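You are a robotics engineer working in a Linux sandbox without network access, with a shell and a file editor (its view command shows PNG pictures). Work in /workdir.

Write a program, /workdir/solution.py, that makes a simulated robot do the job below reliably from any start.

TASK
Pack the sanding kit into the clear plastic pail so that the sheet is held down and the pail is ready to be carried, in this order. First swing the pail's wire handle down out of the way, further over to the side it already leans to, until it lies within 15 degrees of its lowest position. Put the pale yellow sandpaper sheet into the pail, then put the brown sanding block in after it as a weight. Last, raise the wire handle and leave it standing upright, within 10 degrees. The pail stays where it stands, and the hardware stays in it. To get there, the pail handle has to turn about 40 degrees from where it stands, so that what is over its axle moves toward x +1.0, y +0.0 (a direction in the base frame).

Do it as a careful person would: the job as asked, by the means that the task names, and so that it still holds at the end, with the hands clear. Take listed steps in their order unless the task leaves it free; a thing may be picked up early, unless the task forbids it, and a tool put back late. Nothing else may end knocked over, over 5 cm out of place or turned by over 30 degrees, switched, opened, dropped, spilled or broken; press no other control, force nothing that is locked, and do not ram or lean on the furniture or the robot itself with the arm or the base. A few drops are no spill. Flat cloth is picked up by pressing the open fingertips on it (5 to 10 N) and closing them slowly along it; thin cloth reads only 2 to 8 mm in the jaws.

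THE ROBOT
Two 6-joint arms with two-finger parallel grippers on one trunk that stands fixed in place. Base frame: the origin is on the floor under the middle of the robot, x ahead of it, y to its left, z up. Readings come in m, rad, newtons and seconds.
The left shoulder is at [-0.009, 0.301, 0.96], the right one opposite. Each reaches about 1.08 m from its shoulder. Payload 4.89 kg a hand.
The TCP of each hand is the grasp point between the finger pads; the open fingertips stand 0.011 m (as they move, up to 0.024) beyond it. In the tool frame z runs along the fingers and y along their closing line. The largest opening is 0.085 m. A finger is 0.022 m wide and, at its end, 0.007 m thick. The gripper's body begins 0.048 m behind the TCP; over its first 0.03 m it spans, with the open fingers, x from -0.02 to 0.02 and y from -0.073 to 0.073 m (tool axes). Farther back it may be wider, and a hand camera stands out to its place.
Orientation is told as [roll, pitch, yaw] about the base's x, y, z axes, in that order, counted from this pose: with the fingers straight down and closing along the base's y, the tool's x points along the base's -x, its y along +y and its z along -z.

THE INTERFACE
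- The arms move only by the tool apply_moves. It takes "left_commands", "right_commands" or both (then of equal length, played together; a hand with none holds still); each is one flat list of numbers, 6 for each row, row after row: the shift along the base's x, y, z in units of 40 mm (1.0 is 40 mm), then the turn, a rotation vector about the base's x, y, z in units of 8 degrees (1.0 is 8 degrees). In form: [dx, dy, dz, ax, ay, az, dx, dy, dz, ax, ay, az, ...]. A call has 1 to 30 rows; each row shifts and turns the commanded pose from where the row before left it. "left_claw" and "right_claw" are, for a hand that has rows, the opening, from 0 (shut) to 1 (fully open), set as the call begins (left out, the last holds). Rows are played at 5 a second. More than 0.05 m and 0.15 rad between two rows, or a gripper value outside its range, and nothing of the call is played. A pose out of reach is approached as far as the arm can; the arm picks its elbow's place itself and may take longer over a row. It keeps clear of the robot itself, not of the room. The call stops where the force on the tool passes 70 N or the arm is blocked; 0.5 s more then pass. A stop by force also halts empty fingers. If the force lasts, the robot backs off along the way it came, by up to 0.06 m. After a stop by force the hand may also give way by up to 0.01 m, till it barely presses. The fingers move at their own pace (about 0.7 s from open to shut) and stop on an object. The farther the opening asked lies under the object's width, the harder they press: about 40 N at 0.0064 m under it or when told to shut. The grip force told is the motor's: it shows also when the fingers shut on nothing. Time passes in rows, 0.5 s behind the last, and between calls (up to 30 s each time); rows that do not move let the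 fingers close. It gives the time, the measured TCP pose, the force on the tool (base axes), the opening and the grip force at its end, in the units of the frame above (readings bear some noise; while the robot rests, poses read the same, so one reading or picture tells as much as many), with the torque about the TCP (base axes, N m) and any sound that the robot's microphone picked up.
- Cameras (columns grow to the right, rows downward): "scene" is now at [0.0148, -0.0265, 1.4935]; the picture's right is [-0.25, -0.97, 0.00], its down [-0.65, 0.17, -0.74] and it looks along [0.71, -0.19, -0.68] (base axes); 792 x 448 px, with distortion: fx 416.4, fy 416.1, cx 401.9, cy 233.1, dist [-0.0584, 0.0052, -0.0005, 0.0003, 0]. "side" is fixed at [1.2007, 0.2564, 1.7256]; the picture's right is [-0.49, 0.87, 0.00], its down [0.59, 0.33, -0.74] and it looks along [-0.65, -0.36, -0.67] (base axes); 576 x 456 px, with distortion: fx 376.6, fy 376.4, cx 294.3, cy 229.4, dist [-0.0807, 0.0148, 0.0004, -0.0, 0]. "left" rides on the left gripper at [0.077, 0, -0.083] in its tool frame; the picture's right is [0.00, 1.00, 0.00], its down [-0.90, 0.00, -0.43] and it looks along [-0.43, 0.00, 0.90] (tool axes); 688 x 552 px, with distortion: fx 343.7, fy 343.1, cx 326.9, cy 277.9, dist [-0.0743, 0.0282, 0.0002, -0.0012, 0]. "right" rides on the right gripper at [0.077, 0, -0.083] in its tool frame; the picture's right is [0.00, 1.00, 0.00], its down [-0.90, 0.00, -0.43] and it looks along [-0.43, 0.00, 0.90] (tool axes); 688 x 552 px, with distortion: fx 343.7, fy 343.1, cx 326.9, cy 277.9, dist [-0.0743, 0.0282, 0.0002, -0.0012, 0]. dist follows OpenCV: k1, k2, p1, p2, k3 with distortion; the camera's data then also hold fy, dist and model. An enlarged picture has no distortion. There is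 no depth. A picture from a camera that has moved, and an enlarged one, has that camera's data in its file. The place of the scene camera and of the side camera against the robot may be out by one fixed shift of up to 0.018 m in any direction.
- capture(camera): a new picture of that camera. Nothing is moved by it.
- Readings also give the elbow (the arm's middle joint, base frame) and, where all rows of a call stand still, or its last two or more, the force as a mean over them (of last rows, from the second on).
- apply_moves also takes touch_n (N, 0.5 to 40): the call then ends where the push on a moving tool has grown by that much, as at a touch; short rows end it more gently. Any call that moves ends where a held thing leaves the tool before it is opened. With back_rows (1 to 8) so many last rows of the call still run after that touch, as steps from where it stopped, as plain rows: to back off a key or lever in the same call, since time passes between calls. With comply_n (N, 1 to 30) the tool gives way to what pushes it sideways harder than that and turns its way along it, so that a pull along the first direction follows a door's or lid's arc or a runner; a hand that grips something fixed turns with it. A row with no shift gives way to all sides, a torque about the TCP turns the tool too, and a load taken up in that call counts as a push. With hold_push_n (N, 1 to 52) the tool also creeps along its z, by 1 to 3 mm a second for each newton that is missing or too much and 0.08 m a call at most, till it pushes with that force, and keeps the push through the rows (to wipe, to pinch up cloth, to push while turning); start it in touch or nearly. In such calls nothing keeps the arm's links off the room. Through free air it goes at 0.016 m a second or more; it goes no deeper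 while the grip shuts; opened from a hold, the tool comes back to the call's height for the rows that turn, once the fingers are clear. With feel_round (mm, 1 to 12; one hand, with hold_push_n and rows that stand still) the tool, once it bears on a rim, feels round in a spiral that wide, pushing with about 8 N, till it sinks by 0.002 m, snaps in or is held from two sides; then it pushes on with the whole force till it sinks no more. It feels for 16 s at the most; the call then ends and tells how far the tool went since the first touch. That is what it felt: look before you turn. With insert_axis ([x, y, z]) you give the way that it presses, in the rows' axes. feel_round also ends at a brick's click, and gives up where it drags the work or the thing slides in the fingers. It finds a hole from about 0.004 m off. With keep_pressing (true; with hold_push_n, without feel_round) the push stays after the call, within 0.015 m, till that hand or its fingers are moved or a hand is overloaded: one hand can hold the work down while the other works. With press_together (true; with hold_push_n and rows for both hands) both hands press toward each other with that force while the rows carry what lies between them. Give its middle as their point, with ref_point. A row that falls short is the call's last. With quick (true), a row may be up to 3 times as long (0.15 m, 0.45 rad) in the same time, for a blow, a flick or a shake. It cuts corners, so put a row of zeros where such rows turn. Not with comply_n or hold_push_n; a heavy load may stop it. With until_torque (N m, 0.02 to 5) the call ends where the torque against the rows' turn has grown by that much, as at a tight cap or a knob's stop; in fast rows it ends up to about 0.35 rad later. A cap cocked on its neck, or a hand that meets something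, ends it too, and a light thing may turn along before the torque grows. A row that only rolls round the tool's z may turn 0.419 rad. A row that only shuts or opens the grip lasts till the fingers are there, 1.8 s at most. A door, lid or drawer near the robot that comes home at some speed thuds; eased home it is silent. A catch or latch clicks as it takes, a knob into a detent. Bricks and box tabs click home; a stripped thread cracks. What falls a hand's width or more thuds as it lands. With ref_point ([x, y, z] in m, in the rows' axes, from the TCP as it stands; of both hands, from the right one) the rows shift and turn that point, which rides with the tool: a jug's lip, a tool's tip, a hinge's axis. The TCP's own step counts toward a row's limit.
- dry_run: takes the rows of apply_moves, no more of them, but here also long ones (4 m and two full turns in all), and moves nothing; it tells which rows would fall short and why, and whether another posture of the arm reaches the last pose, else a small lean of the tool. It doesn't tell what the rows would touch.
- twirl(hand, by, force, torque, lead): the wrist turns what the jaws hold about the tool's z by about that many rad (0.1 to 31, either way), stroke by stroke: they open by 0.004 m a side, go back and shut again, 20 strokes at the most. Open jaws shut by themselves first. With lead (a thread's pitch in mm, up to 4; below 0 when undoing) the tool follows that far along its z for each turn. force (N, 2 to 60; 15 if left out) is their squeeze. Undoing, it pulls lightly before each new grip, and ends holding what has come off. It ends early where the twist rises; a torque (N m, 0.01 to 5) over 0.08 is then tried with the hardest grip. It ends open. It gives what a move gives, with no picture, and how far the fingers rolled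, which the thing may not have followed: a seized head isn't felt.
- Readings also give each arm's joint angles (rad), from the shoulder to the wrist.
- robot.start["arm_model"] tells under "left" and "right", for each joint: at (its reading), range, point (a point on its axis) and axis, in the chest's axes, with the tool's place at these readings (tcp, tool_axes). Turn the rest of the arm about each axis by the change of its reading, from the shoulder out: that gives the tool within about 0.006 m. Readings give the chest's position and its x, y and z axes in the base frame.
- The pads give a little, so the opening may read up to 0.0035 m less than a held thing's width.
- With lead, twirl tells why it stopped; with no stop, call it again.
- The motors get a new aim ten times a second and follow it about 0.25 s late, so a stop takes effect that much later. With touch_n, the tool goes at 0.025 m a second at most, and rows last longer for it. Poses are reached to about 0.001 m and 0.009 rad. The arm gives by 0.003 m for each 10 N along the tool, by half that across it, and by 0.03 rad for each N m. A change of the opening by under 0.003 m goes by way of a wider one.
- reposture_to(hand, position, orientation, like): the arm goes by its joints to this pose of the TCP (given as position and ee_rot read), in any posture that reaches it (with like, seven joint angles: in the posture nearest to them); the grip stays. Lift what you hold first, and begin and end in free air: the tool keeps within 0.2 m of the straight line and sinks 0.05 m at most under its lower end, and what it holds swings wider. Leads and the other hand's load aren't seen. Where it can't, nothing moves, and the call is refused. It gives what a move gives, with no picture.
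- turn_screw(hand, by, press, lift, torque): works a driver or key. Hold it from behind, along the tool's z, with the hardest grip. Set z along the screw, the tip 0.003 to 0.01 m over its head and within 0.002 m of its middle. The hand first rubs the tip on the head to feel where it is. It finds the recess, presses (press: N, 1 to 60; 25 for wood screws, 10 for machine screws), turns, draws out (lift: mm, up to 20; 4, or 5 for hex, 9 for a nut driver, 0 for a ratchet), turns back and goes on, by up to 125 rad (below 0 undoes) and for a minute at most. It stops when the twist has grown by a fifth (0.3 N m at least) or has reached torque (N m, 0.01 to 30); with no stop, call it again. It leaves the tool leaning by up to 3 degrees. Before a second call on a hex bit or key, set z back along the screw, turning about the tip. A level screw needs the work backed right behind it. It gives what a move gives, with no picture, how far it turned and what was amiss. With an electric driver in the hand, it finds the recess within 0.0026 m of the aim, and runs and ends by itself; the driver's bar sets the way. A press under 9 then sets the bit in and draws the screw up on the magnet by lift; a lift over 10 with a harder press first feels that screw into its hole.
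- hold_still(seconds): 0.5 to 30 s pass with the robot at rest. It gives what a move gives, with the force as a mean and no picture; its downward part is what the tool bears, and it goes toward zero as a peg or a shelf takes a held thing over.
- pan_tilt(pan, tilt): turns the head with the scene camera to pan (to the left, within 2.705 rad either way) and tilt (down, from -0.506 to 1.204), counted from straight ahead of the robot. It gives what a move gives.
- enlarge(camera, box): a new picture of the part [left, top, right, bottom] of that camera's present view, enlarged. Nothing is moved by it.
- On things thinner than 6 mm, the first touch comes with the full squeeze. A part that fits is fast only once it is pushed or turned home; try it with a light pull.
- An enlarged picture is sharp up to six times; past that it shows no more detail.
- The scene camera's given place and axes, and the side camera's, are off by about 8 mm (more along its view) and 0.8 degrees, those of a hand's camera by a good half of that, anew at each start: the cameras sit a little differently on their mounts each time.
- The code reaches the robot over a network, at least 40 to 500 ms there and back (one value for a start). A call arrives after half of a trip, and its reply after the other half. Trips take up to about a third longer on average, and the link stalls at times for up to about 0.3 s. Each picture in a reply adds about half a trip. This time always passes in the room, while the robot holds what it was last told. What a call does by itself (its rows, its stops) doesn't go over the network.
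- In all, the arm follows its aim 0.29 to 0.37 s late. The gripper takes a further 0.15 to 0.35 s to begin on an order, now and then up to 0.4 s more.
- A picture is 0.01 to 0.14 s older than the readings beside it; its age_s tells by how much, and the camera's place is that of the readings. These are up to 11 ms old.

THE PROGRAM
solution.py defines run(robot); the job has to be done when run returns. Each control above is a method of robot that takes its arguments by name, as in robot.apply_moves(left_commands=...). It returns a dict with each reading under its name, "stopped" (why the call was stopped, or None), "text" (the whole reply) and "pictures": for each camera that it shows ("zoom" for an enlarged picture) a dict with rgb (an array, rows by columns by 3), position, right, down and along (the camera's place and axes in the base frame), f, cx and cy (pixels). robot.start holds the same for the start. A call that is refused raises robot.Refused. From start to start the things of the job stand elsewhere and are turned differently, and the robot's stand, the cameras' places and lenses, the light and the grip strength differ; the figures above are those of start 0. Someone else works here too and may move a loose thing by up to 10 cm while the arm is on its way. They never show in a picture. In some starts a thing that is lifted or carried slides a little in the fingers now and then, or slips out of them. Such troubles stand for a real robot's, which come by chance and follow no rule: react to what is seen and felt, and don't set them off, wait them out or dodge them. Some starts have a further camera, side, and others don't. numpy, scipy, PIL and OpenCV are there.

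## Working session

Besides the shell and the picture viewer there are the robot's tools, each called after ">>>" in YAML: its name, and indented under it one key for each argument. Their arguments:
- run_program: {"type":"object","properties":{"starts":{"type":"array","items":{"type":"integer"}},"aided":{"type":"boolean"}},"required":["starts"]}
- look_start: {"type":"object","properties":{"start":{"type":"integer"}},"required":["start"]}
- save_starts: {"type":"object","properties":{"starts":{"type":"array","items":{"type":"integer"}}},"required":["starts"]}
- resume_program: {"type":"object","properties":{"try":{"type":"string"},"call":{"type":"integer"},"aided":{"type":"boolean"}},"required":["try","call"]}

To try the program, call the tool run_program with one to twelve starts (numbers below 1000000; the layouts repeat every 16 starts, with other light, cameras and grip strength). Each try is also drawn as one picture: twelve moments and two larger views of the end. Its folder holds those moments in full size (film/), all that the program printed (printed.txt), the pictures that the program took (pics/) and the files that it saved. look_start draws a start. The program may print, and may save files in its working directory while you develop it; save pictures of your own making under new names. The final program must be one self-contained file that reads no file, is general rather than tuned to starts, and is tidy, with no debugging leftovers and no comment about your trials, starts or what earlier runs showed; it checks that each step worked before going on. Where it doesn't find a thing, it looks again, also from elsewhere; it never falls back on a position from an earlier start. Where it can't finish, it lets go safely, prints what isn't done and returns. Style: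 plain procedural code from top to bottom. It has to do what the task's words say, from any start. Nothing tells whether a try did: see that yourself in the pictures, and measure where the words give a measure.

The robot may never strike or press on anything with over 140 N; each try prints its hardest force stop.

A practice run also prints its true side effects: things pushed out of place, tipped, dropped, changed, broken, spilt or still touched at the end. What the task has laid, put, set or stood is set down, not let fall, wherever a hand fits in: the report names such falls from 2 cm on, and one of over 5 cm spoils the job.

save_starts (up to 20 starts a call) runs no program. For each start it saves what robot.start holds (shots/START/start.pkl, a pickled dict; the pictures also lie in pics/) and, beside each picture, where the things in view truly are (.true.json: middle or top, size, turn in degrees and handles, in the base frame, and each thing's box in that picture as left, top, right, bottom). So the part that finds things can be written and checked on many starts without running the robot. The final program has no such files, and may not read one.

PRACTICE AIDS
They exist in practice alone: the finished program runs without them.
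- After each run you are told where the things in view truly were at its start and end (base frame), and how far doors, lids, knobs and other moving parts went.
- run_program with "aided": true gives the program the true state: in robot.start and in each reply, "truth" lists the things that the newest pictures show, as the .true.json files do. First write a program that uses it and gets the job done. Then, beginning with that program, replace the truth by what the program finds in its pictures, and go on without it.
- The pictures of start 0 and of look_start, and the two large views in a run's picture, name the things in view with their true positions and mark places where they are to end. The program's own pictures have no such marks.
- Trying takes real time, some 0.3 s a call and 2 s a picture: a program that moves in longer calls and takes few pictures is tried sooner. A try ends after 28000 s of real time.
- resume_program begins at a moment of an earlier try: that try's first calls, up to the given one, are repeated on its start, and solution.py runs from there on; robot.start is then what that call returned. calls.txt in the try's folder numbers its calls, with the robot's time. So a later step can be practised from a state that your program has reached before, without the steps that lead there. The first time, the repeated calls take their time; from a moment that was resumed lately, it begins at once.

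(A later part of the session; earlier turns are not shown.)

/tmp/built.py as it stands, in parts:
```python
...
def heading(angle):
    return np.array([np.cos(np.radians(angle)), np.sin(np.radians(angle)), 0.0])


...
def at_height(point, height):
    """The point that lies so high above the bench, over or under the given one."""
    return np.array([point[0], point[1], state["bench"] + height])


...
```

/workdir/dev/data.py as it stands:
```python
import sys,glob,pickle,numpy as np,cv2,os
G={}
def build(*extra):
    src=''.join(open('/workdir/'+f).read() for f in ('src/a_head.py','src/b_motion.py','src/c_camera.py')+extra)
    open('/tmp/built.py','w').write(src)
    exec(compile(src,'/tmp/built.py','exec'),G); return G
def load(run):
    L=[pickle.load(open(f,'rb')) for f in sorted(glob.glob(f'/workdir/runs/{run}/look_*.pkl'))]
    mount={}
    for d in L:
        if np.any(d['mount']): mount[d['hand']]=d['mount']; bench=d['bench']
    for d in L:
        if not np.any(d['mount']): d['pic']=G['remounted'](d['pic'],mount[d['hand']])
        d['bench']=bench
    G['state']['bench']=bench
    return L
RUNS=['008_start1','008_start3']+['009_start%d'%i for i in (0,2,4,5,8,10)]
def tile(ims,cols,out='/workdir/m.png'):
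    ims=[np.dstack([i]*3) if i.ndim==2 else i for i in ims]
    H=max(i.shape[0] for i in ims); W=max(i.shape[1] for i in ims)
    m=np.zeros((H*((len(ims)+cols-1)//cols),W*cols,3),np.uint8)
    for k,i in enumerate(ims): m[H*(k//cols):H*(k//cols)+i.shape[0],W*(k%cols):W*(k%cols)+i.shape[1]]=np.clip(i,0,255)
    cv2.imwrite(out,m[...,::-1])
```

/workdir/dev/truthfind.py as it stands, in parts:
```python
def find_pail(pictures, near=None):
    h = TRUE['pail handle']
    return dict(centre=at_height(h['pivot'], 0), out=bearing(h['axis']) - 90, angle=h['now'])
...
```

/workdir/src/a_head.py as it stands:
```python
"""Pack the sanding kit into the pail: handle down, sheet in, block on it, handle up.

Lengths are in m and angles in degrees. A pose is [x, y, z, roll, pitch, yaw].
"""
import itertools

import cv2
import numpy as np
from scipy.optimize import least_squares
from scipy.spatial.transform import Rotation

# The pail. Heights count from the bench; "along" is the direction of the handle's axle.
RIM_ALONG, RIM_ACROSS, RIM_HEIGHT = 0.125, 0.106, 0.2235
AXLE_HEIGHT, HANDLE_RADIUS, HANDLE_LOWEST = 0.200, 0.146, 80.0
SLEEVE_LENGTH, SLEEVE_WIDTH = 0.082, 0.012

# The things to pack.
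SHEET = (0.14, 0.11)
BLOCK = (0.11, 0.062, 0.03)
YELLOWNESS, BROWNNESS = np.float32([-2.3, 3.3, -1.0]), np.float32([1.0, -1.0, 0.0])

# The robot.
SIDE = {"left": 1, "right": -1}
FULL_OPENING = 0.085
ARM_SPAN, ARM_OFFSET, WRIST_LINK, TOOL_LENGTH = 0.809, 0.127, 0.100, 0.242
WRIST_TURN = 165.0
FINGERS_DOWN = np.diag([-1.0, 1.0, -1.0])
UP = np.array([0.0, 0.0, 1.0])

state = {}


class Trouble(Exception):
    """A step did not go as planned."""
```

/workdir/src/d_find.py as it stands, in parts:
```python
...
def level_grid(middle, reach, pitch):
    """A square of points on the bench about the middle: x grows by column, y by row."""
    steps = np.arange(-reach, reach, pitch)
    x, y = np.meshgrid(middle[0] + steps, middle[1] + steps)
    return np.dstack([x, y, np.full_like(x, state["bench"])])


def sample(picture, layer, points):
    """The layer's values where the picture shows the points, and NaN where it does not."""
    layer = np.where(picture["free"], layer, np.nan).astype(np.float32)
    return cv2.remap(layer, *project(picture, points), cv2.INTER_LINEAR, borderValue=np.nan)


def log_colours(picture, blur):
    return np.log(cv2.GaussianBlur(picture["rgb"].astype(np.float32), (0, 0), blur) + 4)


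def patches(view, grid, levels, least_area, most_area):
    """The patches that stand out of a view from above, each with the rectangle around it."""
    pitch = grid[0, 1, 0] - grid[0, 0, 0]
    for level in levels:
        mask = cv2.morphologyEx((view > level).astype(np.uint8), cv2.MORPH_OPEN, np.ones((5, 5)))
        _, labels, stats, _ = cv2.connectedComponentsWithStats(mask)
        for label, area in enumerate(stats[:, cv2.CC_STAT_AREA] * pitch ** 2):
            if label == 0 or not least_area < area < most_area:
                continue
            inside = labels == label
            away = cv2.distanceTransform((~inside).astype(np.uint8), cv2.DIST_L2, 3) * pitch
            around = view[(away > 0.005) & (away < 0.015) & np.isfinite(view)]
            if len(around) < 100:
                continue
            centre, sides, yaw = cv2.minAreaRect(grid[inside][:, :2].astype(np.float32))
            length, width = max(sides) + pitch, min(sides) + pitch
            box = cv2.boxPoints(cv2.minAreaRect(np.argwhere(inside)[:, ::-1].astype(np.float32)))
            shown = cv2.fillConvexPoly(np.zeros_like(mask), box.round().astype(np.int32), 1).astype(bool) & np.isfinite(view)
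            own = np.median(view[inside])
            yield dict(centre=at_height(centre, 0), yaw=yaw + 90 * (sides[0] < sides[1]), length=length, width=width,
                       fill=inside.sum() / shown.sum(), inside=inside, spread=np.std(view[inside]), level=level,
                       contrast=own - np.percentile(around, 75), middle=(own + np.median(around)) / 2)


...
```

```bash
cd /workdir && python - <<'EOF'
s=open('src/d_find.py').read()
a=s.index('def patches'); 
s=s[:a]+'''def patches(view, grid, level, least_area, most_area):
    """The patches of a view from above that exceed the level and lie mostly in sight."""
    pitch = grid[0, 1, 0] - grid[0, 0, 0]
    mask = cv2.morphologyEx((view > level).astype(np.uint8), cv2.MORPH_OPEN, np.ones((5, 5)))
    _, labels, stats, _ = cv2.connectedComponentsWithStats(mask)
    for label, area in enumerate(stats[:, cv2.CC_STAT_AREA] * pitch ** 2):
        if label == 0 or not least_area < area < most_area:
            continue
        inside = labels == label
        away = cv2.distanceTransform((~inside).astype(np.uint8), cv2.DIST_L2, 3) * pitch
        around = view[(away > 0.005) & (away < 0.015)]
        if np.isfinite(around).mean() < 0.6 or inside[[0, -1]].any() or inside[:, [0, -1]].any():
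            continue
        centre, sides, yaw = cv2.minAreaRect(grid[inside][:, :2].astype(np.float32))
        yield dict(centre=at_height(centre, 0), yaw=yaw + 90 * (sides[0] < sides[1]), length=max(sides), width=min(sides),
                   fill=area / np.prod(sides), inside=inside, around=around[np.isfinite(around)], shown=np.isfinite(around).mean())


def see_sheet(picture, middle, reach, height=0.0):
    """The pale yellow, even patches of about the sheet's size; it may be creased."""
    grid = level_grid(middle, reach, 0.002)
    view = sample(picture, log_colours(picture, 2.0) @ YELLOWNESS, grid + height * UP)
    if np.isfinite(view).sum() < 1000:
        return []
    found = []
    for level in np.nanmedian(view) + np.arange(0.0, 0.11, 0.006):
        for patch in patches(view, grid, level, 0.003, 0.02):
            own = view[patch["inside"]]
            contrast = np.median(own) - np.percentile(patch["around"], 75)
            at_edge = abs(level - (np.median(own) + np.median(patch["around"])) / 2) < 0.008
            sized = patch["length"] < 0.175 and patch["width"] < 0.135
            if at_edge and sized and contrast > 0.025 and own.std() < 0.022 and patch["fill"] > 0.62:
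                found.append(dict(patch, score=patch["fill"] * min(contrast / 0.04, 1), contrast=contrast, spread=own.std()))
    return found


def see_block(picture, middle, reach, height=0.0):
    """The brown, speckled patches that fit the block's foot, whichever face it lies on."""
    grid = level_grid(middle, reach, 0.002)
    brown = log_colours(picture, 1.0) @ BROWNNESS
    foot = sample(picture, brown, grid + height * UP)
    if np.isfinite(foot).sum() < 1000:
        return []
    speckles = log_colours(picture, 0.7)[..., 1] - log_colours(picture, 2.0)[..., 1]
    found = []
    for length, width, tall in (BLOCK, (BLOCK[0], BLOCK[2], BLOCK[1]), (BLOCK[1], BLOCK[2], BLOCK[0])):
        top = grid + (height + tall) * UP
        view = np.minimum(foot, sample(picture, brown, top))
        for patch in patches(view, grid, np.nanmedian(foot) + 0.1, 0.5 * length * width, 1.6 * length * width):
            misfit = abs(patch["length"] - length) + abs(patch["width"] - width)
            grain = np.median(np.abs(sample(picture, speckles, top)[patch["inside"]]))
            found.append(dict(patch, size=(length, width, tall), score=patch["fill"] - misfit / 0.05, contrast=np.median(view[patch['inside']]) - np.nanmedian(foot), spread=grain))
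    return found
'''
open('src/d_find.py','w').write(s)
EOF
cat > dev/t2.py <<'EOF'
import sys,time; sys.path.insert(0,'dev')
from data import *
g=build('src/d_find.py')
what=sys.argv[1]; ns=[int(n) for n in sys.argv[2].split(',')]
fmt=lambda f,e:'e(%.0f %.0f) y%.0f L%.0f W%.0f fi%.2f sh%.2f con%.3f spr%.3f sc%.2f %s'%(*e*1e3,f['yaw'],f['length']*1e3,f['width']*1e3,f['fill'],f['shown'],f['contrast'],f['spread'],f['score'],f['size'][2] if 'size' in f else '')
good={n:[] for n in ns}
for run in RUNS:
    L=load(run)
    for n in ns:
        d=L[n]; T=d['truth']['sandpaper sheet' if what=='sheet' else 'sanding block']; c=np.array(T['centre'])
        F=g['see_'+what](d['pic'],np.array([.75,0,0]) if n<10 else c,0.5 if n<10 else 0.22)
        ok=[f for f in F if np.linalg.norm((f['centre']-c)[:2])<.035]; bad=[f for f in F if not any(f is o for o in ok)]
        if ok:
            f=max(ok,key=lambda f:f['score']); ty=T.get('yaw',118 if n<15 else 88)
            good[n].append([*np.abs(f['centre']-c)[:2]*1e3,abs(g['wrap'](f['yaw']-ty,180)),f['length']*1e3,f['width']*1e3,f['fill'],f['shown'],f['contrast'],f['spread'],f['score'],f.get('size',[0,0,0])[2]])
        if bad:
            f=max(bad,key=lambda f:f['score'])
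            if f['score']>float(sys.argv[3]): print(run,n,'BAD',fmt(f,(f['centre']-c)[:2]))
np.set_printoptions(precision=3,suppress=True,linewidth=200)
print('ex ey eyaw L W fill shown contrast spread score tall')
for n in ns:
    if good[n]: print(n,len(good[n]),'min',np.min(good[n],0)[3:],'max',np.max(good[n],0))
EOF
python dev/t2.py sheet 0,1,2,3,4,5,6,7,8,9,10,13,14,19,20 0;  python dev/t2.py block 0,1,2,3,4,5,6,7,8,9,21,22,23,25,30,31,32 0.3
```

```text
008_start1 3 BAD e(-334 -219) y4 L75 W58 fi0.78 sh1.00 con0.036 spr0.012 sc0.70 
008_start1 5 BAD e(-335 -217) y11 L85 W66 fi0.68 sh1.00 con0.034 spr0.014 sc0.59 
008_start1 6 BAD e(-421 231) y180 L74 W74 fi0.67 sh1.00 con0.054 spr0.015 sc0.67 
008_start3 0 BAD e(183 -304) y91 L116 W52 fi0.74 sh0.74 con0.026 spr0.008 sc0.48 
008_start3 1 BAD e(46 -26) y30 L71 W54 fi0.82 sh0.65 con0.031 spr0.008 sc0.63 
008_start3 5 BAD e(-582 -422) y7 L91 W76 fi0.67 sh1.00 con0.027 spr0.011 sc0.45 
008_start3 8 BAD e(202 -101) y90 L154 W92 fi0.81 sh0.60 con0.031 spr0.011 sc0.62 
009_start0 3 BAD e(-333 -218) y7 L77 W55 fi0.73 sh1.00 con0.031 spr0.011 sc0.57 
009_start0 6 BAD e(-431 235) y90 L74 W58 fi0.78 sh1.00 con0.060 spr0.016 sc0.78 
009_start0 9 BAD e(-339 -215) y13 L73 W66 fi0.82 sh1.00 con0.041 spr0.020 sc0.82 
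009_start2 1 BAD e(-337 -216) y13 L78 W61 fi0.70 sh1.00 con0.028 spr0.013 sc0.48 
009_start4 5 BAD e(-336 -217) y15 L87 W68 fi0.74 sh1.00 con0.042 spr0.021 sc0.74 
009_start4 9 BAD e(-339 -216) y7 L73 W67 fi0.78 sh1.00 con0.044 spr0.015 sc0.78 
009_start5 1 BAD e(-7 -61) y167 L67 W59 fi0.83 sh0.82 con0.030 spr0.013 sc0.61 
009_start5 6 BAD e(156 225) y174 L134 W33 fi0.74 sh1.00 con0.026 spr0.015 sc0.48 
009_start5 7 BAD e(-206 -279) y59 L128 W39 fi0.64 sh1.00 con0.026 spr0.008 sc0.42 
009_start8 3 BAD e(-25 50) y180 L98 W56 fi0.64 sh0.77 con0.036 spr0.007 sc0.58 
009_start10 3 BAD e(248 -45) y108 L123 W102 fi0.64 sh0.81 con0.025 spr0.008 sc0.41 
009_start10 8 BAD e(204 -91) y90 L130 W96 fi0.78 sh0.63 con0.027 spr0.010 sc0.54 
009_start10 9 BAD e(-372 -565) y90 L74 W72 fi0.66 sh0.87 con0.037 spr0.017 sc0.61 
ex ey eyaw L W fill shown contrast spread score tall
0 8 min [138.292 112.374   0.888   1.      0.039   0.007   0.876   0.   ] max [  5.      3.797   1.982 146.936 122.881   0.942   1.      0.047   0.01    0.942   0.   ]
1 2 min [118.064  78.71    0.746   0.612   0.045   0.011   0.746   0.   ] max [ 16.4    30.8    88.565 139.673 118.63    0.817   0.646   0.045   0.012   0.817   0.   ]
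2 8 min [141.319 110.015   0.874   0.934   0.037   0.007   0.813   0.   ] max [  2.009   2.823   2.466 152.09  121.149   0.931   1.      0.044   0.009   0.931   0.   ]
3 8 min [118.577  76.479   0.627   0.719   0.032   0.005   0.547   0.   ] max [ 24.751  30.6    62.    154.432 131.046   0.79    1.      0.049   0.011   0.79    0.   ]
4 2 min [139.825 111.573   0.88    0.65    0.049   0.007   0.88    0.   ] max [  1.013   1.      1.435 144.003 115.381   0.881   0.717   0.05    0.008   0.881   0.   ]
6 8 min [139.175 108.513   0.851   0.849   0.035   0.006   0.794   0.   ] max [  4.376   2.482   2.466 150.519 120.83    0.954   0.992   0.045   0.009   0.954   0.   ]
7 8 min [138.676  76.549   0.678   0.869   0.034   0.006   0.678   0.   ] max [ 30.023   3.386  31.013 165.245 132.375   0.93    1.      0.05    0.013   0.93    0.   ]
8 7 min [139.531 112.051   0.62    0.683   0.038   0.006   0.62    0.   ] max [  3.2     2.4     1.435 144.695 118.012   0.955   1.      0.051   0.008   0.955   0.   ]
9 8 min [140.513 110.124   0.919   1.      0.039   0.006   0.901   0.   ] max [  3.4     2.2     1.435 145.252 117.319   0.967   1.      0.055   0.007   0.967   0.   ]
10 8 min [140.425 111.171   0.771   0.714   0.039   0.006   0.753   0.   ] max [  2.8     2.772   2.964 143.583 116.464   0.882   0.792   0.056   0.009   0.882   0.   ]
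13 8 min [141.126 111.23    0.914   0.865   0.042   0.005   0.914   0.   ] max [  1.586   1.659   0.447 145.542 114.247   0.961   0.996   0.052   0.008   0.961   0.   ]
14 8 min [139.817 110.615   0.741   0.638   0.043   0.008   0.741   0.   ] max [  1.204   1.311   1.055 143.178 112.      0.897   0.756   0.059   0.01    0.897   0.   ]
19 8 min [146.977  63.195   0.751   0.994   0.084   0.011   0.751   0.   ] max [  9.481  15.      4.386 161.61  108.      0.971   1.      0.092   0.018   0.971   0.   ]
20 8 min [140.     62.12    0.825   1.      0.075   0.012   0.825   0.   ] max [ 10.759   5.586   6.13  149.735 106.      0.923   1.      0.095   0.016   0.923   0.   ]
008_start1 6 BAD e(-118 170) y90 L54 W50 fi0.94 sh1.00 con0.138 spr0.015 sc0.38 0.11
008_start1 21 BAD e(-72 -161) y178 L73 W28 fi0.68 sh1.00 con0.326 spr0.008 sc0.43 0.11
008_start3 0 BAD e(-254 -148) y167 L53 W28 fi0.85 sh1.00 con0.324 spr0.027 sc0.64 0.11
008_start3 1 BAD e(-412 -241) y90 L62 W14 fi1.18 sh1.00 con0.149 spr0.041 sc0.86 0.11
008_start3 2 BAD e(-39 -2) y81 L47 W33 fi0.98 sh1.00 con0.199 spr0.025 sc0.62 0.11
009_start0 0 BAD e(-268 -12) y90 L44 W22 fi1.07 sh1.00 con0.143 spr0.037 sc0.55 0.11
009_start0 6 BAD e(-130 173) y90 L58 W54 fi0.89 sh1.00 con0.142 spr0.016 sc0.33 0.11
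009_start0 21 BAD e(-81 -164) y169 L76 W30 fi0.69 sh1.00 con0.338 spr0.010 sc0.41 0.11
009_start2 0 BAD e(-148 -140) y170 L54 W28 fi0.87 sh1.00 con0.317 spr0.027 sc0.66 0.11
009_start2 6 BAD e(-145 173) y180 L40 W36 fi1.07 sh1.00 con0.133 spr0.013 sc0.51 0.11
009_start2 21 BAD e(-128 -136) y0 L72 W28 fi0.70 sh1.00 con0.334 spr0.009 sc0.46 0.11
009_start4 0 BAD e(-106 -189) y168 L53 W28 fi0.85 sh1.00 con0.321 spr0.028 sc0.62 0.11
009_start4 6 BAD e(-103 123) y180 L40 W38 fi1.05 sh1.00 con0.133 spr0.019 sc0.45 0.11
009_start4 21 BAD e(-88 -187) y178 L73 W28 fi0.67 sh1.00 con0.343 spr0.008 sc0.41 0.11
009_start5 0 BAD e(-131 -168) y177 L58 W37 fi0.72 sh1.00 con0.314 spr0.029 sc0.51 0.11
009_start5 1 BAD e(-300 -252) y90 L106 W34 fi0.73 sh1.00 con0.149 spr0.021 sc0.57 0.062
009_start5 6 BAD e(-125 142) y180 L40 W34 fi1.07 sh1.00 con0.132 spr0.016 sc0.55 0.11
009_start8 0 BAD e(-120 -215) y169 L48 W23 fi0.94 sh1.00 con0.317 spr0.025 sc0.52 0.11
009_start8 1 BAD e(-287 -299) y90 L70 W20 fi1.03 sh1.00 con0.140 spr0.026 sc0.67 0.11
009_start8 6 BAD e(-123 90) y180 L40 W36 fi1.09 sh1.00 con0.128 spr0.015 sc0.53 0.11
009_start10 0 BAD e(84 -180) y169 L49 W24 fi0.95 sh1.00 con0.328 spr0.028 sc0.57 0.11
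009_start10 1 BAD e(-81 -290) y90 L66 W20 fi1.04 sh1.00 con0.148 spr0.025 sc0.76 0.11
009_start10 8 BAD e(88 -181) y169 L47 W27 fi0.84 sh1.00 con0.343 spr0.015 sc0.48 0.11
009_start10 21 BAD e(104 -184) y167 L75 W28 fi0.67 sh1.00 con0.349 spr0.008 sc0.38 0.11
ex ey eyaw L W fill shown contrast spread score tall
0 8 min [104.957  59.107   0.976   1.      0.193   0.021   0.867   0.03 ] max [  1.374   1.794   0.424 110.272  64.      0.988   1.      0.203   0.039   0.933   0.03 ]
1 5 min [94.94  58.581  0.878  0.737  0.194  0.024  0.605  0.03 ] max [  4.949   2.221   0.744 108.691  62.799   0.976   1.      0.203   0.037   0.917   0.03 ]
2 8 min [104.887  59.451   0.889   0.748   0.192   0.022   0.822   0.03 ] max [  1.568   1.765   0.66  110.548  63.95    0.993   1.      0.203   0.043   0.926   0.03 ]
3 7 min [104.721  58.317   0.849   1.      0.192   0.022   0.69    0.03 ] max [  1.287   1.977   0.879 109.232  61.552   0.988   1.      0.198   0.037   0.905   0.03 ]
4 8 min [108.114  61.69    0.946   0.865   0.196   0.025   0.867   0.03 ] max [  1.561   1.442   0.987 112.154  65.231   0.986   1.      0.214   0.044   0.979   0.03 ]
5 7 min [105.168  59.876   0.56    0.946   0.197   0.023   0.475   0.03 ] max [  0.741   1.732   1.435 110.68   64.481   0.991   1.      0.215   0.04    0.948   0.03 ]
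6 8 min [105.605  60.257   0.911   1.      0.191   0.023   0.802   0.03 ] max [  1.705   1.824   1.806 112.672  64.787   0.991   1.      0.206   0.042   0.942   0.03 ]
7 2 min [51.519 42.643  0.931  0.713  0.155  0.017 -0.58   0.03 ] max [  2.52   14.64   88.305 110.205  47.047   0.971   1.      0.191   0.024   0.58    0.062]
8 8 min [108.175  62.201   0.975   0.997   0.193   0.025   0.922   0.03 ] max [  0.865   2.053   0.987 110.87   64.647   0.99    1.      0.211   0.042   0.964   0.03 ]
9 7 min [106.47   59.798   0.979   0.889   0.194   0.025   0.888   0.03 ] max [  0.65    1.296   0.621 110.6    63.474   0.993   1.      0.206   0.04    0.972   0.03 ]
21 8 min [45.045 43.401  0.853  0.79   0.191  0.026 -0.714  0.03 ] max [ 33.649   2.1    89.462 110.821  63.199   0.991   1.      0.213   0.042   0.969   0.062]
22 8 min [108.077  61.545   0.944   1.      0.19    0.026   0.853   0.03 ] max [  3.583   2.148   0.349 114.531  62.395   0.993   1.      0.205   0.037   0.961   0.03 ]
23 8 min [104.957  59.99    0.908   0.997   0.195   0.018   0.775   0.03 ] max [  5.765   3.135   0.694 115.527  60.919   0.999   1.      0.214   0.021   0.913   0.03 ]
25 8 min [86.092 58.996  0.964  0.618  0.193  0.012  0.446  0.03 ] max [  9.206   7.229   0.66  104.012  60.266   0.996   0.647   0.207   0.015   0.816   0.03 ]
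30 8 min [64.    46.     0.812  1.     0.208  0.027  0.252  0.03 ] max [ 10.     18.      2.    116.     84.      1.      1.      0.226   0.033   0.875   0.11 ]
31 8 min [112.     64.      0.777   1.      0.204   0.028   0.097   0.03 ] max [ 14.      3.      2.    114.     92.      1.009   1.      0.223   0.042   0.924   0.03 ]
32 8 min [112.     64.      0.701   1.      0.206   0.026  -0.099   0.03 ] max [ 18.      2.002   2.    114.234 100.      1.004   1.      0.227   0.044   0.924   0.03 ]
```

```bash
cd /workdir && sed -i 's/np.float32(\[1.0, -1.0, 0.0\])/np.float32([1.0, -1.3, 0.3])/' src/a_head.py && sed -i 's/np.nanmedian(foot) + 0.1,/np.nanmedian(foot) + 0.065,/' src/d_find.py && python dev/t2.py block 0,1,2,3,4,5,6,7,8,9,21,22,23,25,30,31,32 0.45 | cut -c1-190
```

```text
008_start1 5 BAD e(-10 -36) y108 L47 W22 fi0.93 sh1.00 con0.127 spr0.025 sc0.47 0.11
008_start3 0 BAD e(-254 -146) y173 L56 W35 fi0.71 sh1.00 con0.223 spr0.028 sc0.49 0.11
008_start3 2 BAD e(-38 -2) y90 L48 W34 fi0.95 sh1.00 con0.135 spr0.025 sc0.59 0.11
009_start2 0 BAD e(-148 -137) y177 L56 W35 fi0.74 sh1.00 con0.221 spr0.028 sc0.54 0.11
009_start4 0 BAD e(-107 -188) y171 L55 W32 fi0.77 sh1.00 con0.224 spr0.028 sc0.60 0.11
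009_start5 0 BAD e(-132 -169) y178 L60 W39 fi0.71 sh1.00 con0.215 spr0.030 sc0.50 0.11
009_start5 5 BAD e(-10 -39) y168 L53 W26 fi0.93 sh1.00 con0.128 spr0.020 sc0.65 0.11
009_start8 0 BAD e(-120 -215) y169 L50 W24 fi0.94 sh1.00 con0.217 spr0.028 sc0.59 0.11
009_start10 0 BAD e(84 -180) y168 L52 W24 fi0.94 sh1.00 con0.231 spr0.029 sc0.61 0.11
009_start10 21 BAD e(104 -180) y178 L73 W30 fi0.68 sh1.00 con0.236 spr0.009 sc0.46 0.11
ex ey eyaw L W fill shown contrast spread score tall
0 8 min [106.672  60.083   0.97    1.      0.127   0.021   0.863   0.03 ] max [  1.878   1.735   0.69  111.312  64.743   0.987   1.      0.137   0.039   0.944   0.03 ]
1 5 min [95.388 59.428  0.872  0.734  0.13   0.024  0.626  0.03 ] max [  5.235   2.667   1.255 110.106  63.71    0.971   1.      0.137   0.037   0.944   0.03 ]
2 8 min [106.963  61.043   0.886   0.749   0.13    0.022   0.816   0.03 ] max [  1.73    1.853   0.538 111.19   65.431   0.987   1.      0.14    0.043   0.937   0.03 ]
3 7 min [105.591  60.391   0.947   1.      0.132   0.022   0.862   0.03 ] max [  1.349   2.309   0.744 109.9    63.344   0.991   1.      0.136   0.037   0.939   0.03 ]
4 8 min [107.517  62.681   0.949   0.862   0.129   0.025   0.8     0.03 ] max [  1.537   1.406   0.82  113.762  66.449   0.983   1.      0.146   0.044   0.95    0.03 ]
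5 7 min [105.603  60.615   0.902   0.937   0.128   0.025   0.813   0.03 ] max [  0.9     2.336   1.435 111.945  64.675   0.982   1.      0.142   0.04    0.941   0.03 ]
6 8 min [106.885  61.331   0.954   1.      0.127   0.023   0.866   0.03 ] max [  1.476   2.189   0.694 113.382  64.657   0.989   1.      0.142   0.042   0.95    0.03 ]
7 3 min [52.983 44.772  0.774  0.68   0.111  0.018 -0.673  0.03 ] max [ 12.477  16.559   7.236 110.704  59.64    0.971   1.      0.128   0.057   0.612   0.062]
8 8 min [109.137  63.263   0.969   0.997   0.129   0.026   0.877   0.03 ] max [  0.853   2.088   0.66  112.641  66.198   0.985   1.      0.144   0.043   0.924   0.03 ]
9 7 min [107.381  60.821   0.971   0.887   0.127   0.025   0.886   0.03 ] max [  0.592   1.543   0.354 112.1    64.158   0.987   1.      0.14    0.04    0.974   0.03 ]
21 8 min [46.361 43.73   0.85   0.791  0.125  0.027 -0.697  0.03 ] max [ 33.865   2.312  89.462 111.033  64.256   0.994   1.      0.14    0.042   0.973   0.062]
22 8 min [108.387  61.836   0.971   1.      0.125   0.026   0.937   0.03 ] max [  1.68    1.469   0.526 110.306  63.147   0.994   1.      0.14    0.037   0.967   0.03 ]
23 8 min [105.3    60.083   0.975   0.997   0.129   0.018   0.856   0.03 ] max [  1.952   1.9     0.435 107.682  60.997   1.003   1.      0.145   0.021   0.923   0.03 ]
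25 8 min [86.435 59.222  0.975  0.615  0.13   0.012  0.458  0.03 ] max [  9.353   7.318   0.819 104.012  60.532   0.995   0.649   0.139   0.015   0.816   0.03 ]
30 8 min [64.    40.     0.995  1.     0.134  0.027  0.8    0.03 ] max [  1.216  20.      2.    116.     66.      1.072   1.      0.151   0.033   0.936   0.11 ]
31 8 min [110.     63.492   0.986   1.      0.131   0.028   0.827   0.03 ] max [  2.      3.      2.    114.259  66.      1.015   1.      0.149   0.042   0.97    0.03 ]
32 8 min [112.     63.322   0.989   1.      0.132   0.026   0.83    0.03 ] max [  1.      1.653   2.    114.     66.      1.007   1.      0.151   0.044   0.936   0.03 ]
```

```bash
cd /workdir && cat >> src/d_find.py <<'EOF'


def line_field(picture, grid):
    """How clearly a line runs through each grid point, with twice the angle of its normal as the phase."""
    view = sample(picture, log_colours(picture, 0.6)[..., 2], grid)
    slope = cv2.Sobel(view, -1, 1, 0) + 1j * cv2.Sobel(view, -1, 0, 1)
    return np.nan_to_num(slope ** 2 / (np.abs(slope) ** 2 + 0.1))


def rim_fit(pictures, middle, reach, pitch, yaws):
    """The place and axle direction at which the pictures show the four sides of the pail's rim best."""
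    grid = level_grid(middle, reach + 0.18, pitch) + RIM_HEIGHT * UP
    field = sum(line_field(picture, grid) for picture in pictures) / len(pictures)
    layers = cv2.GaussianBlur(np.dstack([field.real, field.imag]).astype(np.float32), (0, 0), max(0.0018 / pitch, 0.8))
    half = int(0.17 / pitch)
    fits = []
    for yaw in yaws:
        outline = np.zeros((2 * half + 1, 2 * half + 1, 2), np.float32)
        for normal, (out, side) in zip(yaw + np.arange(0, 360, 90), [(RIM_ALONG, RIM_ACROSS), (RIM_ACROSS, RIM_ALONG)] * 2):
            ends = [(out * heading(normal) + sign * (side - 0.035) * heading(normal + 90))[:2] / pitch + half for sign in (-1, 1)]
            line = cv2.line(np.zeros(outline.shape[:2], np.uint8), *[tuple((16 * end).round().astype(int).tolist()) for end in ends], 255, 1, cv2.LINE_AA, 4)
            outline += line[..., None] / line.sum() / 4 * heading(2 * normal)[:2]
        _, score, _, (column, row) = cv2.minMaxLoc(cv2.matchTemplate(layers, outline, cv2.TM_CCORR))
        fits.append(dict(score=score, centre=at_height(grid[row + half, column + half], 0), axle=yaw))
    return max(fits, key=lambda fit: fit["score"])
EOF
cat > dev/t3.py <<'EOF'
import sys,time; sys.path.insert(0,'dev')
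from data import *
g=build('src/d_find.py')
for run in RUNS:
    L=load(run); out=[]
    def rep(f,d):
        h=d['truth']['pail handle']; e=(f['centre']-h['pivot'])[:2]*1e3
        return '(%.1f %.1f) %.1f s%.2f'%(*e,g['wrap'](f['axle']-g['bearing'](h['axis']),180),f['score'])
    t=time.time()
    f=g['rim_fit']([d['pic'] for d in L[:10]],[.65,0,0],.45,.003,np.arange(0,180,3)); t=time.time()-t
    out.append('survey %.1fs '%t+rep(f,L[9]))
    for n in (10,11,12,16,20,27,31,32,33,34):
        t=time.time()
        f2=g['rim_fit']([L[n]['pic']],f['centre'],.02,.001,f['axle']+np.arange(-4,4.1,.5))
        out.append('%d '%n+rep(f2,L[n]))
    print(run,' | '.join(out),'%.1fs'%(time.time()-t))
EOF
python dev/t3.py
```

```text
008_start1 survey 2.4s (2.0 -1.0) -1.3 s0.33 | 10 (-5.0 -4.0) -0.8 s0.65 | 11 (2.0 -14.0) -0.8 s0.25 | 12 (2.0 -4.0) 0.2 s0.66 | 16 (2.0 -2.0) -0.3 s0.45 | 20 (1.0 -1.0) 0.2 s0.57 | 27 (2.0 -1.0) -0.3 s0.45 | 31 (2.0 -1.0) -0.3 s0.55 | 32 (1.0 -4.0) -0.3 s0.65 | 33 (21.0 -20.0) 0.2 s0.22 | 34 (1.0 -5.0) 0.2 s0.61 0.7s
008_start3 survey 1.9s (1.0 1.0) -1.3 s0.42 | 10 (-4.0 -2.0) -0.8 s0.65 | 11 (1.0 -13.0) -0.3 s0.26 | 12 (0.0 -2.0) -0.3 s0.70 | 16 (-1.0 -1.0) 0.7 s0.46 | 20 (-1.0 -1.0) 0.2 s0.57 | 27 (-1.0 -1.0) 0.2 s0.44 | 31 (-1.0 -1.0) 0.2 s0.56 | 32 (0.0 -2.0) -0.3 s0.69 | 33 (-1.0 -18.0) 0.7 s0.24 | 34 (1.0 -2.0) -0.3 s0.65 0.6s
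009_start0 survey 1.8s (2.0 -1.0) -1.3 s0.34 | 10 (-5.0 -2.0) -0.8 s0.62 | 11 (2.0 -2.0) -0.8 s0.26 | 12 (1.0 -3.0) -0.3 s0.67 | 16 (1.0 -1.0) 0.2 s0.44 | 20 (1.0 -1.0) -1.3 s0.43 | 27 (1.0 -1.0) 0.2 s0.43 | 31 (2.0 -2.0) -0.8 s0.45 | 32 (1.0 -2.0) 0.2 s0.67 | 33 (21.0 -17.0) 1.2 s0.22 | 34 (1.0 -2.0) 0.2 s0.61 0.6s
009_start2 survey 2.0s (1.0 3.0) 1.7 s0.38 | 10 (-5.0 -2.0) -0.3 s0.63 | 11 (2.0 -13.0) 0.2 s0.29 | 12 (0.0 -2.0) 0.2 s0.64 | 16 (1.0 1.0) 0.2 s0.44 | 20 (1.0 1.0) 0.2 s0.41 | 27 (1.0 1.0) 0.2 s0.41 | 31 (1.0 1.0) 0.2 s0.42 | 32 (0.0 -2.0) 0.2 s0.65 | 33 (-3.0 -18.0) -1.8 s0.26 | 34 (0.0 -3.0) 0.7 s0.60 0.6s
009_start4 survey 1.7s (1.0 0.0) -1.3 s0.37 | 10 (-3.0 -2.0) -0.8 s0.62 | 11 (1.0 -14.0) -0.8 s0.27 | 12 (1.0 -3.0) -0.8 s0.68 | 16 (1.0 -1.0) -0.3 s0.46 | 20 (1.0 -1.0) -0.3 s0.59 | 27 (1.0 0.0) -0.3 s0.45 | 31 (1.0 0.0) -0.3 s0.54 | 32 (1.0 -3.0) -0.3 s0.67 | 33 (0.0 -21.0) -0.8 s0.26 | 34 (1.0 -2.0) -0.3 s0.64 0.8s
009_start5 survey 2.3s (1.0 0.0) -1.3 s0.39 | 10 (-2.0 -2.0) -1.3 s0.67 | 11 (4.0 -2.0) 0.7 s0.31 | 12 (2.0 -3.0) -0.2 s0.68 | 16 (2.0 25.0) 0.8 s0.34 | 20 (2.0 -2.0) -1.2 s0.37 | 27 (2.0 5.0) 0.3 s0.32 | 31 (2.0 -2.0) -1.7 s0.37 | 32 (1.0 -3.0) -0.2 s0.69 | 33 (1.0 -2.0) -1.2 s0.33 | 34 (2.0 -3.0) -0.2 s0.64 0.8s
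009_start8 survey 2.0s (1.0 0.0) -1.3 s0.35 | 10 (-4.0 -2.0) -1.3 s0.64 | 11 (1.0 -13.0) -0.8 s0.29 | 12 (0.0 -2.0) -0.8 s0.69 | 16 (0.0 -1.0) -0.3 s0.46 | 20 (0.0 -1.0) -0.3 s0.57 | 27 (0.0 -1.0) -0.3 s0.45 | 31 (0.0 -2.0) -0.3 s0.55 | 32 (1.0 -2.0) -0.3 s0.70 | 33 (-2.0 -17.0) -1.8 s0.27 | 34 (0.0 -2.0) -0.3 s0.65 0.7s
009_start10 survey 1.8s (1.0 1.0) 1.7 s0.39 | 10 (-4.0 -3.0) -0.8 s0.66 | 11 (1.0 -3.0) -0.3 s0.28 | 12 (0.0 -3.0) -0.3 s0.68 | 16 (0.0 0.0) 0.2 s0.46 | 20 (1.0 -1.0) -0.3 s0.59 | 27 (0.0 1.0) 0.2 s0.44 | 31 (1.0 -1.0) -0.3 s0.58 | 32 (0.0 -3.0) -0.3 s0.69 | 33 (0.0 -3.0) -0.8 s0.29 | 34 (1.0 -3.0) -0.3 s0.64 0.7s/tmp/built.py:352: RuntimeWarning: invalid value encountered in divide
  return np.nan_to_num(slope ** 2 / (np.abs(slope) ** 2 + 0.1))
```

```bash
cd /workdir && python - <<'EOF'
s=open('src/d_find.py').read()
s=s.replace('''    slope = cv2.Sobel(view, -1, 1, 0) + 1j * cv2.Sobel(view, -1, 0, 1)
    return np.nan_to_num(slope ** 2 / (np.abs(slope) ** 2 + 0.1))''','''    slope = np.nan_to_num(cv2.Sobel(view, -1, 1, 0) + 1j * cv2.Sobel(view, -1, 0, 1))
    return slope ** 2 / (np.abs(slope) ** 2 + 0.1)''')
s+='''

def sleeve_at(pail, angle):
    """The middle of the handle's sleeve when the handle leans so far toward the pail's "out" side."""
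    lean = np.radians(angle)
    return at_height(pail["centre"], AXLE_HEIGHT) + HANDLE_RADIUS * (np.sin(lean) * heading(pail["axle"] - 90) + np.cos(lean) * UP)


def handle_fit(pictures, pail):
    """The handle's angle at which the pictures show its white sleeve best, and how well."""
    angles = np.arange(-HANDLE_LOWEST - 4, HANDLE_LOWEST + 4.1, 0.5)
    middles = np.array([sleeve_at(pail, angle) for angle in angles])
    axle = heading(pail["axle"])
    along = np.r_[np.linspace(-0.4, 0.4, 12), -0.62, 0.62] * SLEEVE_LENGTH
    scores = []
    for picture in pictures:
        blue = log_colours(picture, 1.0)[..., 2]
        across = np.cross(axle, middles - picture["position"])
        across *= SLEEVE_WIDTH / np.linalg.norm(across, axis=1, keepdims=True)
        line = {offset: sample(picture, blue, (middles + offset * across)[:, None] + along[:, None] * axle)
                for offset in (-0.75, -0.25, 0.25, 0.75)}
        ridge = np.clip(np.minimum(line[-0.25] - line[-0.75], line[0.25] - line[0.75]), -0.1, 0.4)
        ridge = np.nan_to_num(ridge)
        scores.append(ridge[:, :-2].mean(1) - 0.5 * np.maximum(ridge[:, -2:], 0).mean(1))
    score = np.convolve(np.mean(scores, 0), [0.25, 0.5, 0.25], "same")
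    return angles[score.argmax()], score.max(), score[np.abs(angles - angles[score.argmax()]) > 8].max()
'''
open('src/d_find.py','w').write(s)
EOF
cat > dev/t4.py <<'EOF'
import sys,time; sys.path.insert(0,'dev')
from data import *
g=build('src/d_find.py')
for run in RUNS:
    L=load(run); out=[]
    for ns in (range(10),[10],[11],[10,11],[12],[20],[32],[33],[32,33],[34]):
        h=L[ns[-1]]['truth']['pail handle']
        pail=dict(centre=np.array(h['pivot'])+[0,-.001,0],axle=g['bearing'](h['axis']))
        a,s,s2=g['handle_fit']([L[n]['pic'] for n in ns],pail)
        out.append('%s e%.1f s%.2f/%.2f'%(ns[-1] if len(ns)==1 else '+',a-h['now'],s,s2))
    print(run,' | '.join(out))
# rim size scan
Ls=[load(r) for r in RUNS[:4]]
for al,ac,hh in [(.125,.106,.2235),(.123,.106,.2235),(.121,.106,.2235),(.123,.104,.2235),(.123,.108,.2235),(.123,.105,.225),(.123,.105,.222),(.121,.103,.225)]:
    g['RIM_ALONG'],g['RIM_ACROSS'],g['RIM_HEIGHT']=al,ac,hh; R=[]
    for L in Ls:
        for ns in ([12],[20],[12,20],[3,5,7,9]):
            h=L[ns[0]]['truth']['pail handle']
            f=g['rim_fit']([L[n]['pic'] for n in ns],h['pivot'],.01,.001,[87.5,88,88.5,89]); R.append([f['score'],*(f['centre']-h['pivot'])[:2]*1e3])
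    print(al,ac,hh,np.mean(np.reshape(R,(4,4,3)),0).round(2).tolist())
EOF
python dev/t4.py
```

```text
008_start1 + e4.0 s0.07/0.02 | 10 e1.0 s0.37/0.13 | 11 e4.0 s0.15/0.07 | + e0.5 s0.15/0.07 | 12 e-8.0 s0.22/0.13 | 20 e-1.5 s0.25/0.04 | 32 e-8.5 s0.23/0.13 | 33 e0.5 s0.27/0.01 | + e0.0 s0.17/0.11 | 34 e0.1 s0.40/0.13
008_start3 + e0.0 s0.08/0.02 | 10 e-0.5 s0.36/0.29 | 11 e1.5 s0.19/0.01 | + e0.0 s0.20/0.14 | 12 e-2.0 s0.34/0.25 | 20 e-0.5 s0.28/0.04 | 32 e-2.0 s0.34/0.25 | 33 e-0.5 s0.27/0.01 | + e-1.5 s0.29/0.12 | 34 e-0.2 s0.34/0.10
009_start0 + e2.5 s0.11/0.03 | 10 e0.5 s0.37/0.12 | 11 e3.0 s0.16/0.07 | + e0.5 s0.15/0.06 | 12 e-7.5 s0.31/0.17 | 20 e-2.0 s0.25/0.03 | 32 e-7.0 s0.31/0.18 | 33 e-2.0 s0.31/0.01 | + e-2.0 s0.28/0.13 | 34 e0.3 s0.37/0.12
009_start2 + e1.0 s0.08/0.00 | 10 e0.0 s0.37/0.15 | 11 e1.0 s0.15/0.01 | + e0.5 s0.24/0.07 | 12 e-3.5 s0.33/0.26 | 20 e-1.0 s0.28/0.03 | 32 e-3.5 s0.33/0.26 | 33 e-1.0 s0.40/0.05 | + e-1.0 s0.33/0.12 | 34 e-0.3 s0.39/0.12
009_start4 + e0.5 s0.10/-0.00 | 10 e0.0 s0.37/0.27 | 11 e0.5 s0.22/0.01 | + e0.0 s0.29/0.14 | 12 e-4.5 s0.34/0.31 | 20 e-1.0 s0.25/0.02 | 32 e-3.5 s0.34/0.30 | 33 e-1.0 s0.40/0.03 | + e-1.0 s0.34/0.15 | 34 e0.3 s0.39/0.15
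009_start5 + e1.0 s0.09/0.00 | 10 e1.0 s0.34/0.08 | 11 e3.0 s0.18/0.02 | + e1.0 s0.20/0.04 | 12 e-6.5 s0.31/0.25 | 20 e-1.5 s0.25/0.03 | 32 e-5.0 s0.31/0.24 | 33 e-1.0 s0.35/0.05 | + e-1.0 s0.29/0.12 | 34 e0.1 s0.37/0.14
009_start8 + e0.5 s0.08/-0.00 | 10 e-56.0 s0.39/0.36 | 11 e0.5 s0.21/0.02 | + e0.0 s0.28/0.19 | 12 e-101.0 s0.40/0.30 | 20 e-0.5 s0.27/0.04 | 32 e-101.0 s0.39/0.31 | 33 e-1.5 s0.40/0.02 | + e-1.5 s0.34/0.20 | 34 e0.2 s0.38/0.14
009_start10 + e0.0 s0.07/0.02 | 10 e0.0 s0.35/0.13 | 11 e1.5 s0.15/0.03 | + e0.0 s0.18/0.06 | 12 e-3.0 s0.33/0.25 | 20 e-0.5 s0.26/0.02 | 32 e-2.0 s0.33/0.25 | 33 e-0.5 s0.30/0.01 | + e-0.5 s0.30/0.11 | 34 e0.3 s0.34/0.17
0.125 0.106 0.2235 [[0.67, 0.75, -2.5], [0.5, 0.5, -0.5], [0.58, 0.75, -1.5], [0.55, 1.25, 1.0]]
0.123 0.106 0.2235 [[0.65, 0.75, -1.25], [0.5, 0.5, -2.25], [0.57, 0.75, -1.75], [0.53, 1.0, 0.5]]
0.121 0.106 0.2235 [[0.6, 0.75, -0.25], [0.48, 0.75, -4.0], [0.53, 0.75, -1.25], [0.5, 1.0, -0.25]]
0.123 0.104 0.2235 [[0.59, 0.25, -1.5], [0.46, -0.25, -2.25], [0.52, -0.25, -1.75], [0.49, -0.75, 0.5]]
0.123 0.108 0.2235 [[0.66, -0.75, -1.5], [0.52, -0.75, -2.25], [0.59, -1.0, -1.75], [0.55, 1.0, 0.5]]
0.123 0.105 0.225 [[0.65, 1.0, -2.0], [0.5, 0.5, -1.75], [0.57, 1.0, -2.0], [0.53, 0.25, 0.5]]
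0.123 0.105 0.222 [[0.6, 0.25, -1.0], [0.45, 0.0, -2.5], [0.52, 0.25, -1.5], [0.49, 0.0, 0.5]]
0.121 0.103 0.225 [[0.55, -2.0, -0.25], [0.45, -0.5, -3.0], [0.48, -0.25, -1.5], [0.45, -1.0, -0.25]]
```

```bash
cd /workdir && cat > dev/t5.py <<'EOF'
import sys,time; sys.path.insert(0,'dev')
from data import *
g=build('src/d_find.py')
Ls=[load(r) for r in RUNS[:7]]
for R,W,SL,AH in [(.146,.012,.082,.2),(.145,.012,.082,.2),(.144,.012,.082,.2),(.143,.012,.082,.2),(.145,.013,.082,.2),(.145,.014,.082,.2),(.145,.013,.078,.2)]:
    g['HANDLE_RADIUS'],g['SLEEVE_WIDTH'],g['SLEEVE_LENGTH']=R,W,SL; out=[]
    for L in Ls:
        for n in (10,11,12,20,33,34):
            h=L[n]['truth']['pail handle']
            pail=dict(centre=np.array(h['pivot'])+[0,-.001,0],axle=g['bearing'](h['axis']))
            a,s,s2=g['handle_fit']([L[n]['pic']],pail); out.append([a-h['now'],s,s2])
    print(R,W,SL,np.median(np.reshape(out,(7,6,3)),0).round(2).tolist())
EOF
python dev/t5.py; python - <<'EOF'
import pickle
s=pickle.load(open('/workdir/shots/0/start.pkl','rb'))
print([k for k in s]); print(s['text'][:600])
EOF
grep -h "pick_sheet" -B1 runs/009*/printed.txt | grep -A0 " o0.00" | cut -c1-130
```

```text
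0.146 0.012 0.082 [[0.0, 0.37, 0.15], [1.5, 0.18, 0.02], [-6.0, 0.33, 0.26], [-1.5, 0.26, 0.03], [-1.0, 0.36, 0.02], [0.1, 0.38, 0.13]]
0.145 0.012 0.082 [[0.5, 0.37, 0.15], [2.5, 0.15, 0.02], [-9.5, 0.3, 0.2], [-2.0, 0.25, 0.03], [-0.5, 0.35, 0.03], [0.1, 0.38, 0.13]]
0.144 0.012 0.082 [[1.0, 0.37, 0.16], [3.0, 0.15, 0.02], [-9.5, 0.24, 0.12], [-3.0, 0.25, 0.03], [0.0, 0.35, 0.03], [0.1, 0.38, 0.12]]
0.143 0.012 0.082 [[1.5, 0.37, 0.16], [4.0, 0.13, 0.02], [-110.5, 0.17, 0.07], [-4.0, 0.24, 0.03], [0.5, 0.34, 0.03], [-0.2, 0.38, 0.12]]
0.145 0.013 0.082 [[0.5, 0.36, 0.15], [2.5, 0.13, 0.02], [-9.5, 0.29, 0.2], [-2.0, 0.23, 0.03], [0.0, 0.36, 0.02], [0.1, 0.37, 0.11]]
0.145 0.014 0.082 [[0.5, 0.35, 0.25], [2.0, 0.13, 0.02], [-102.0, 0.26, 0.2], [-2.0, 0.19, 0.05], [0.0, 0.35, 0.02], [0.1, 0.37, 0.17]]
0.145 0.013 0.078 [[0.5, 0.36, 0.15], [2.5, 0.09, 0.02], [-10.0, 0.29, 0.21], [-2.0, 0.23, 0.04], [-0.5, 0.35, 0.01], [-0.2, 0.37, 0.11]]
['stopped', 'text', 'time', 'left_position', 'left_ee_rot', 'left_wrist_force', 'left_moment', 'left_opening', 'left_gripper_force', 'left_joint angles', 'left_elbow', 'right_position', 'right_ee_rot', 'right_wrist_force', 'right_moment', 'right_opening', 'right_gripper_force', 'right_joint angles', 'right_elbow', 'chest position', 'chest axes', 'head pan, tilt', 'pictures', 'arm_model']
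time: 0.0
left_position: [0.3799, 0.0804, 1.3574]
left_ee_rot: [0.0, 0.0, 0.0]
left_wrist_force: [0.1, -0.7, 0.2]
left_moment: [0.01, 0.0, 0.01]
left_opening: 0.0852
left_gripper_force: 0.1
left_joint angles: [0.524, 0.044, 0.0, 0.946, 0.991, 1.571, 0.524]
left_elbow: [0.0739, 0.4049, 1.3878]
right_position: [0.3368, -0.3339, 1.397]
right_ee_rot: [0.0, 0.0, 0.0]
right_wrist_force: [-0.1, -0.4, 0.0]
right_moment: [0.02, -0.01, 0.01]
right_opening: 0.0851
right_gripper_force: 0.1
right_joint angles: [-0.18, -0.298, 0.0, 1.1, 0.803, 1.571, -0.18]
right_elbow: [-0.0591, -0.3919, 1.3665]
chest posi
  t85.4 l n1 {} p[0.9273, 0.044, 0.9702] r[0.1, 20.9, 117.5] F[0.0, -0.3, 0.8] o0.0024 g4  
--
  t73.3 l n1 {} p[0.8905, 0.1209, 0.9765] r[-1.1, 1.6, 117.8] F[0.2, 0.1, 0.4] o0.0021 g3  
--
  t60.6 l n1 {} p[0.8882, 0.074, 0.9761] r[-2.1, 5.1, 117.7] F[0.2, 0.4, -0.4] o0.0017 g32  
--
  t79.1 l n1 {} p[0.8886, 0.0729, 0.9762] r[-2.2, 5.0, 117.8] F[-1.0, -0.6, 0.2] o0.0016 g31  
--
  t68.1 l n1 {} p[0.8879, 0.0725, 0.9777] r[-2.0, 5.4, 118.0] F[-0.7, -0.6, 0.0] o0.0018 g43  
--
  t75.3 l n1 {} p[0.8877, 0.0736, 0.9759] r[-2.2, 5.3, 117.9] F[-0.6, 0.2, 0.1] o0.0016 g6  
```

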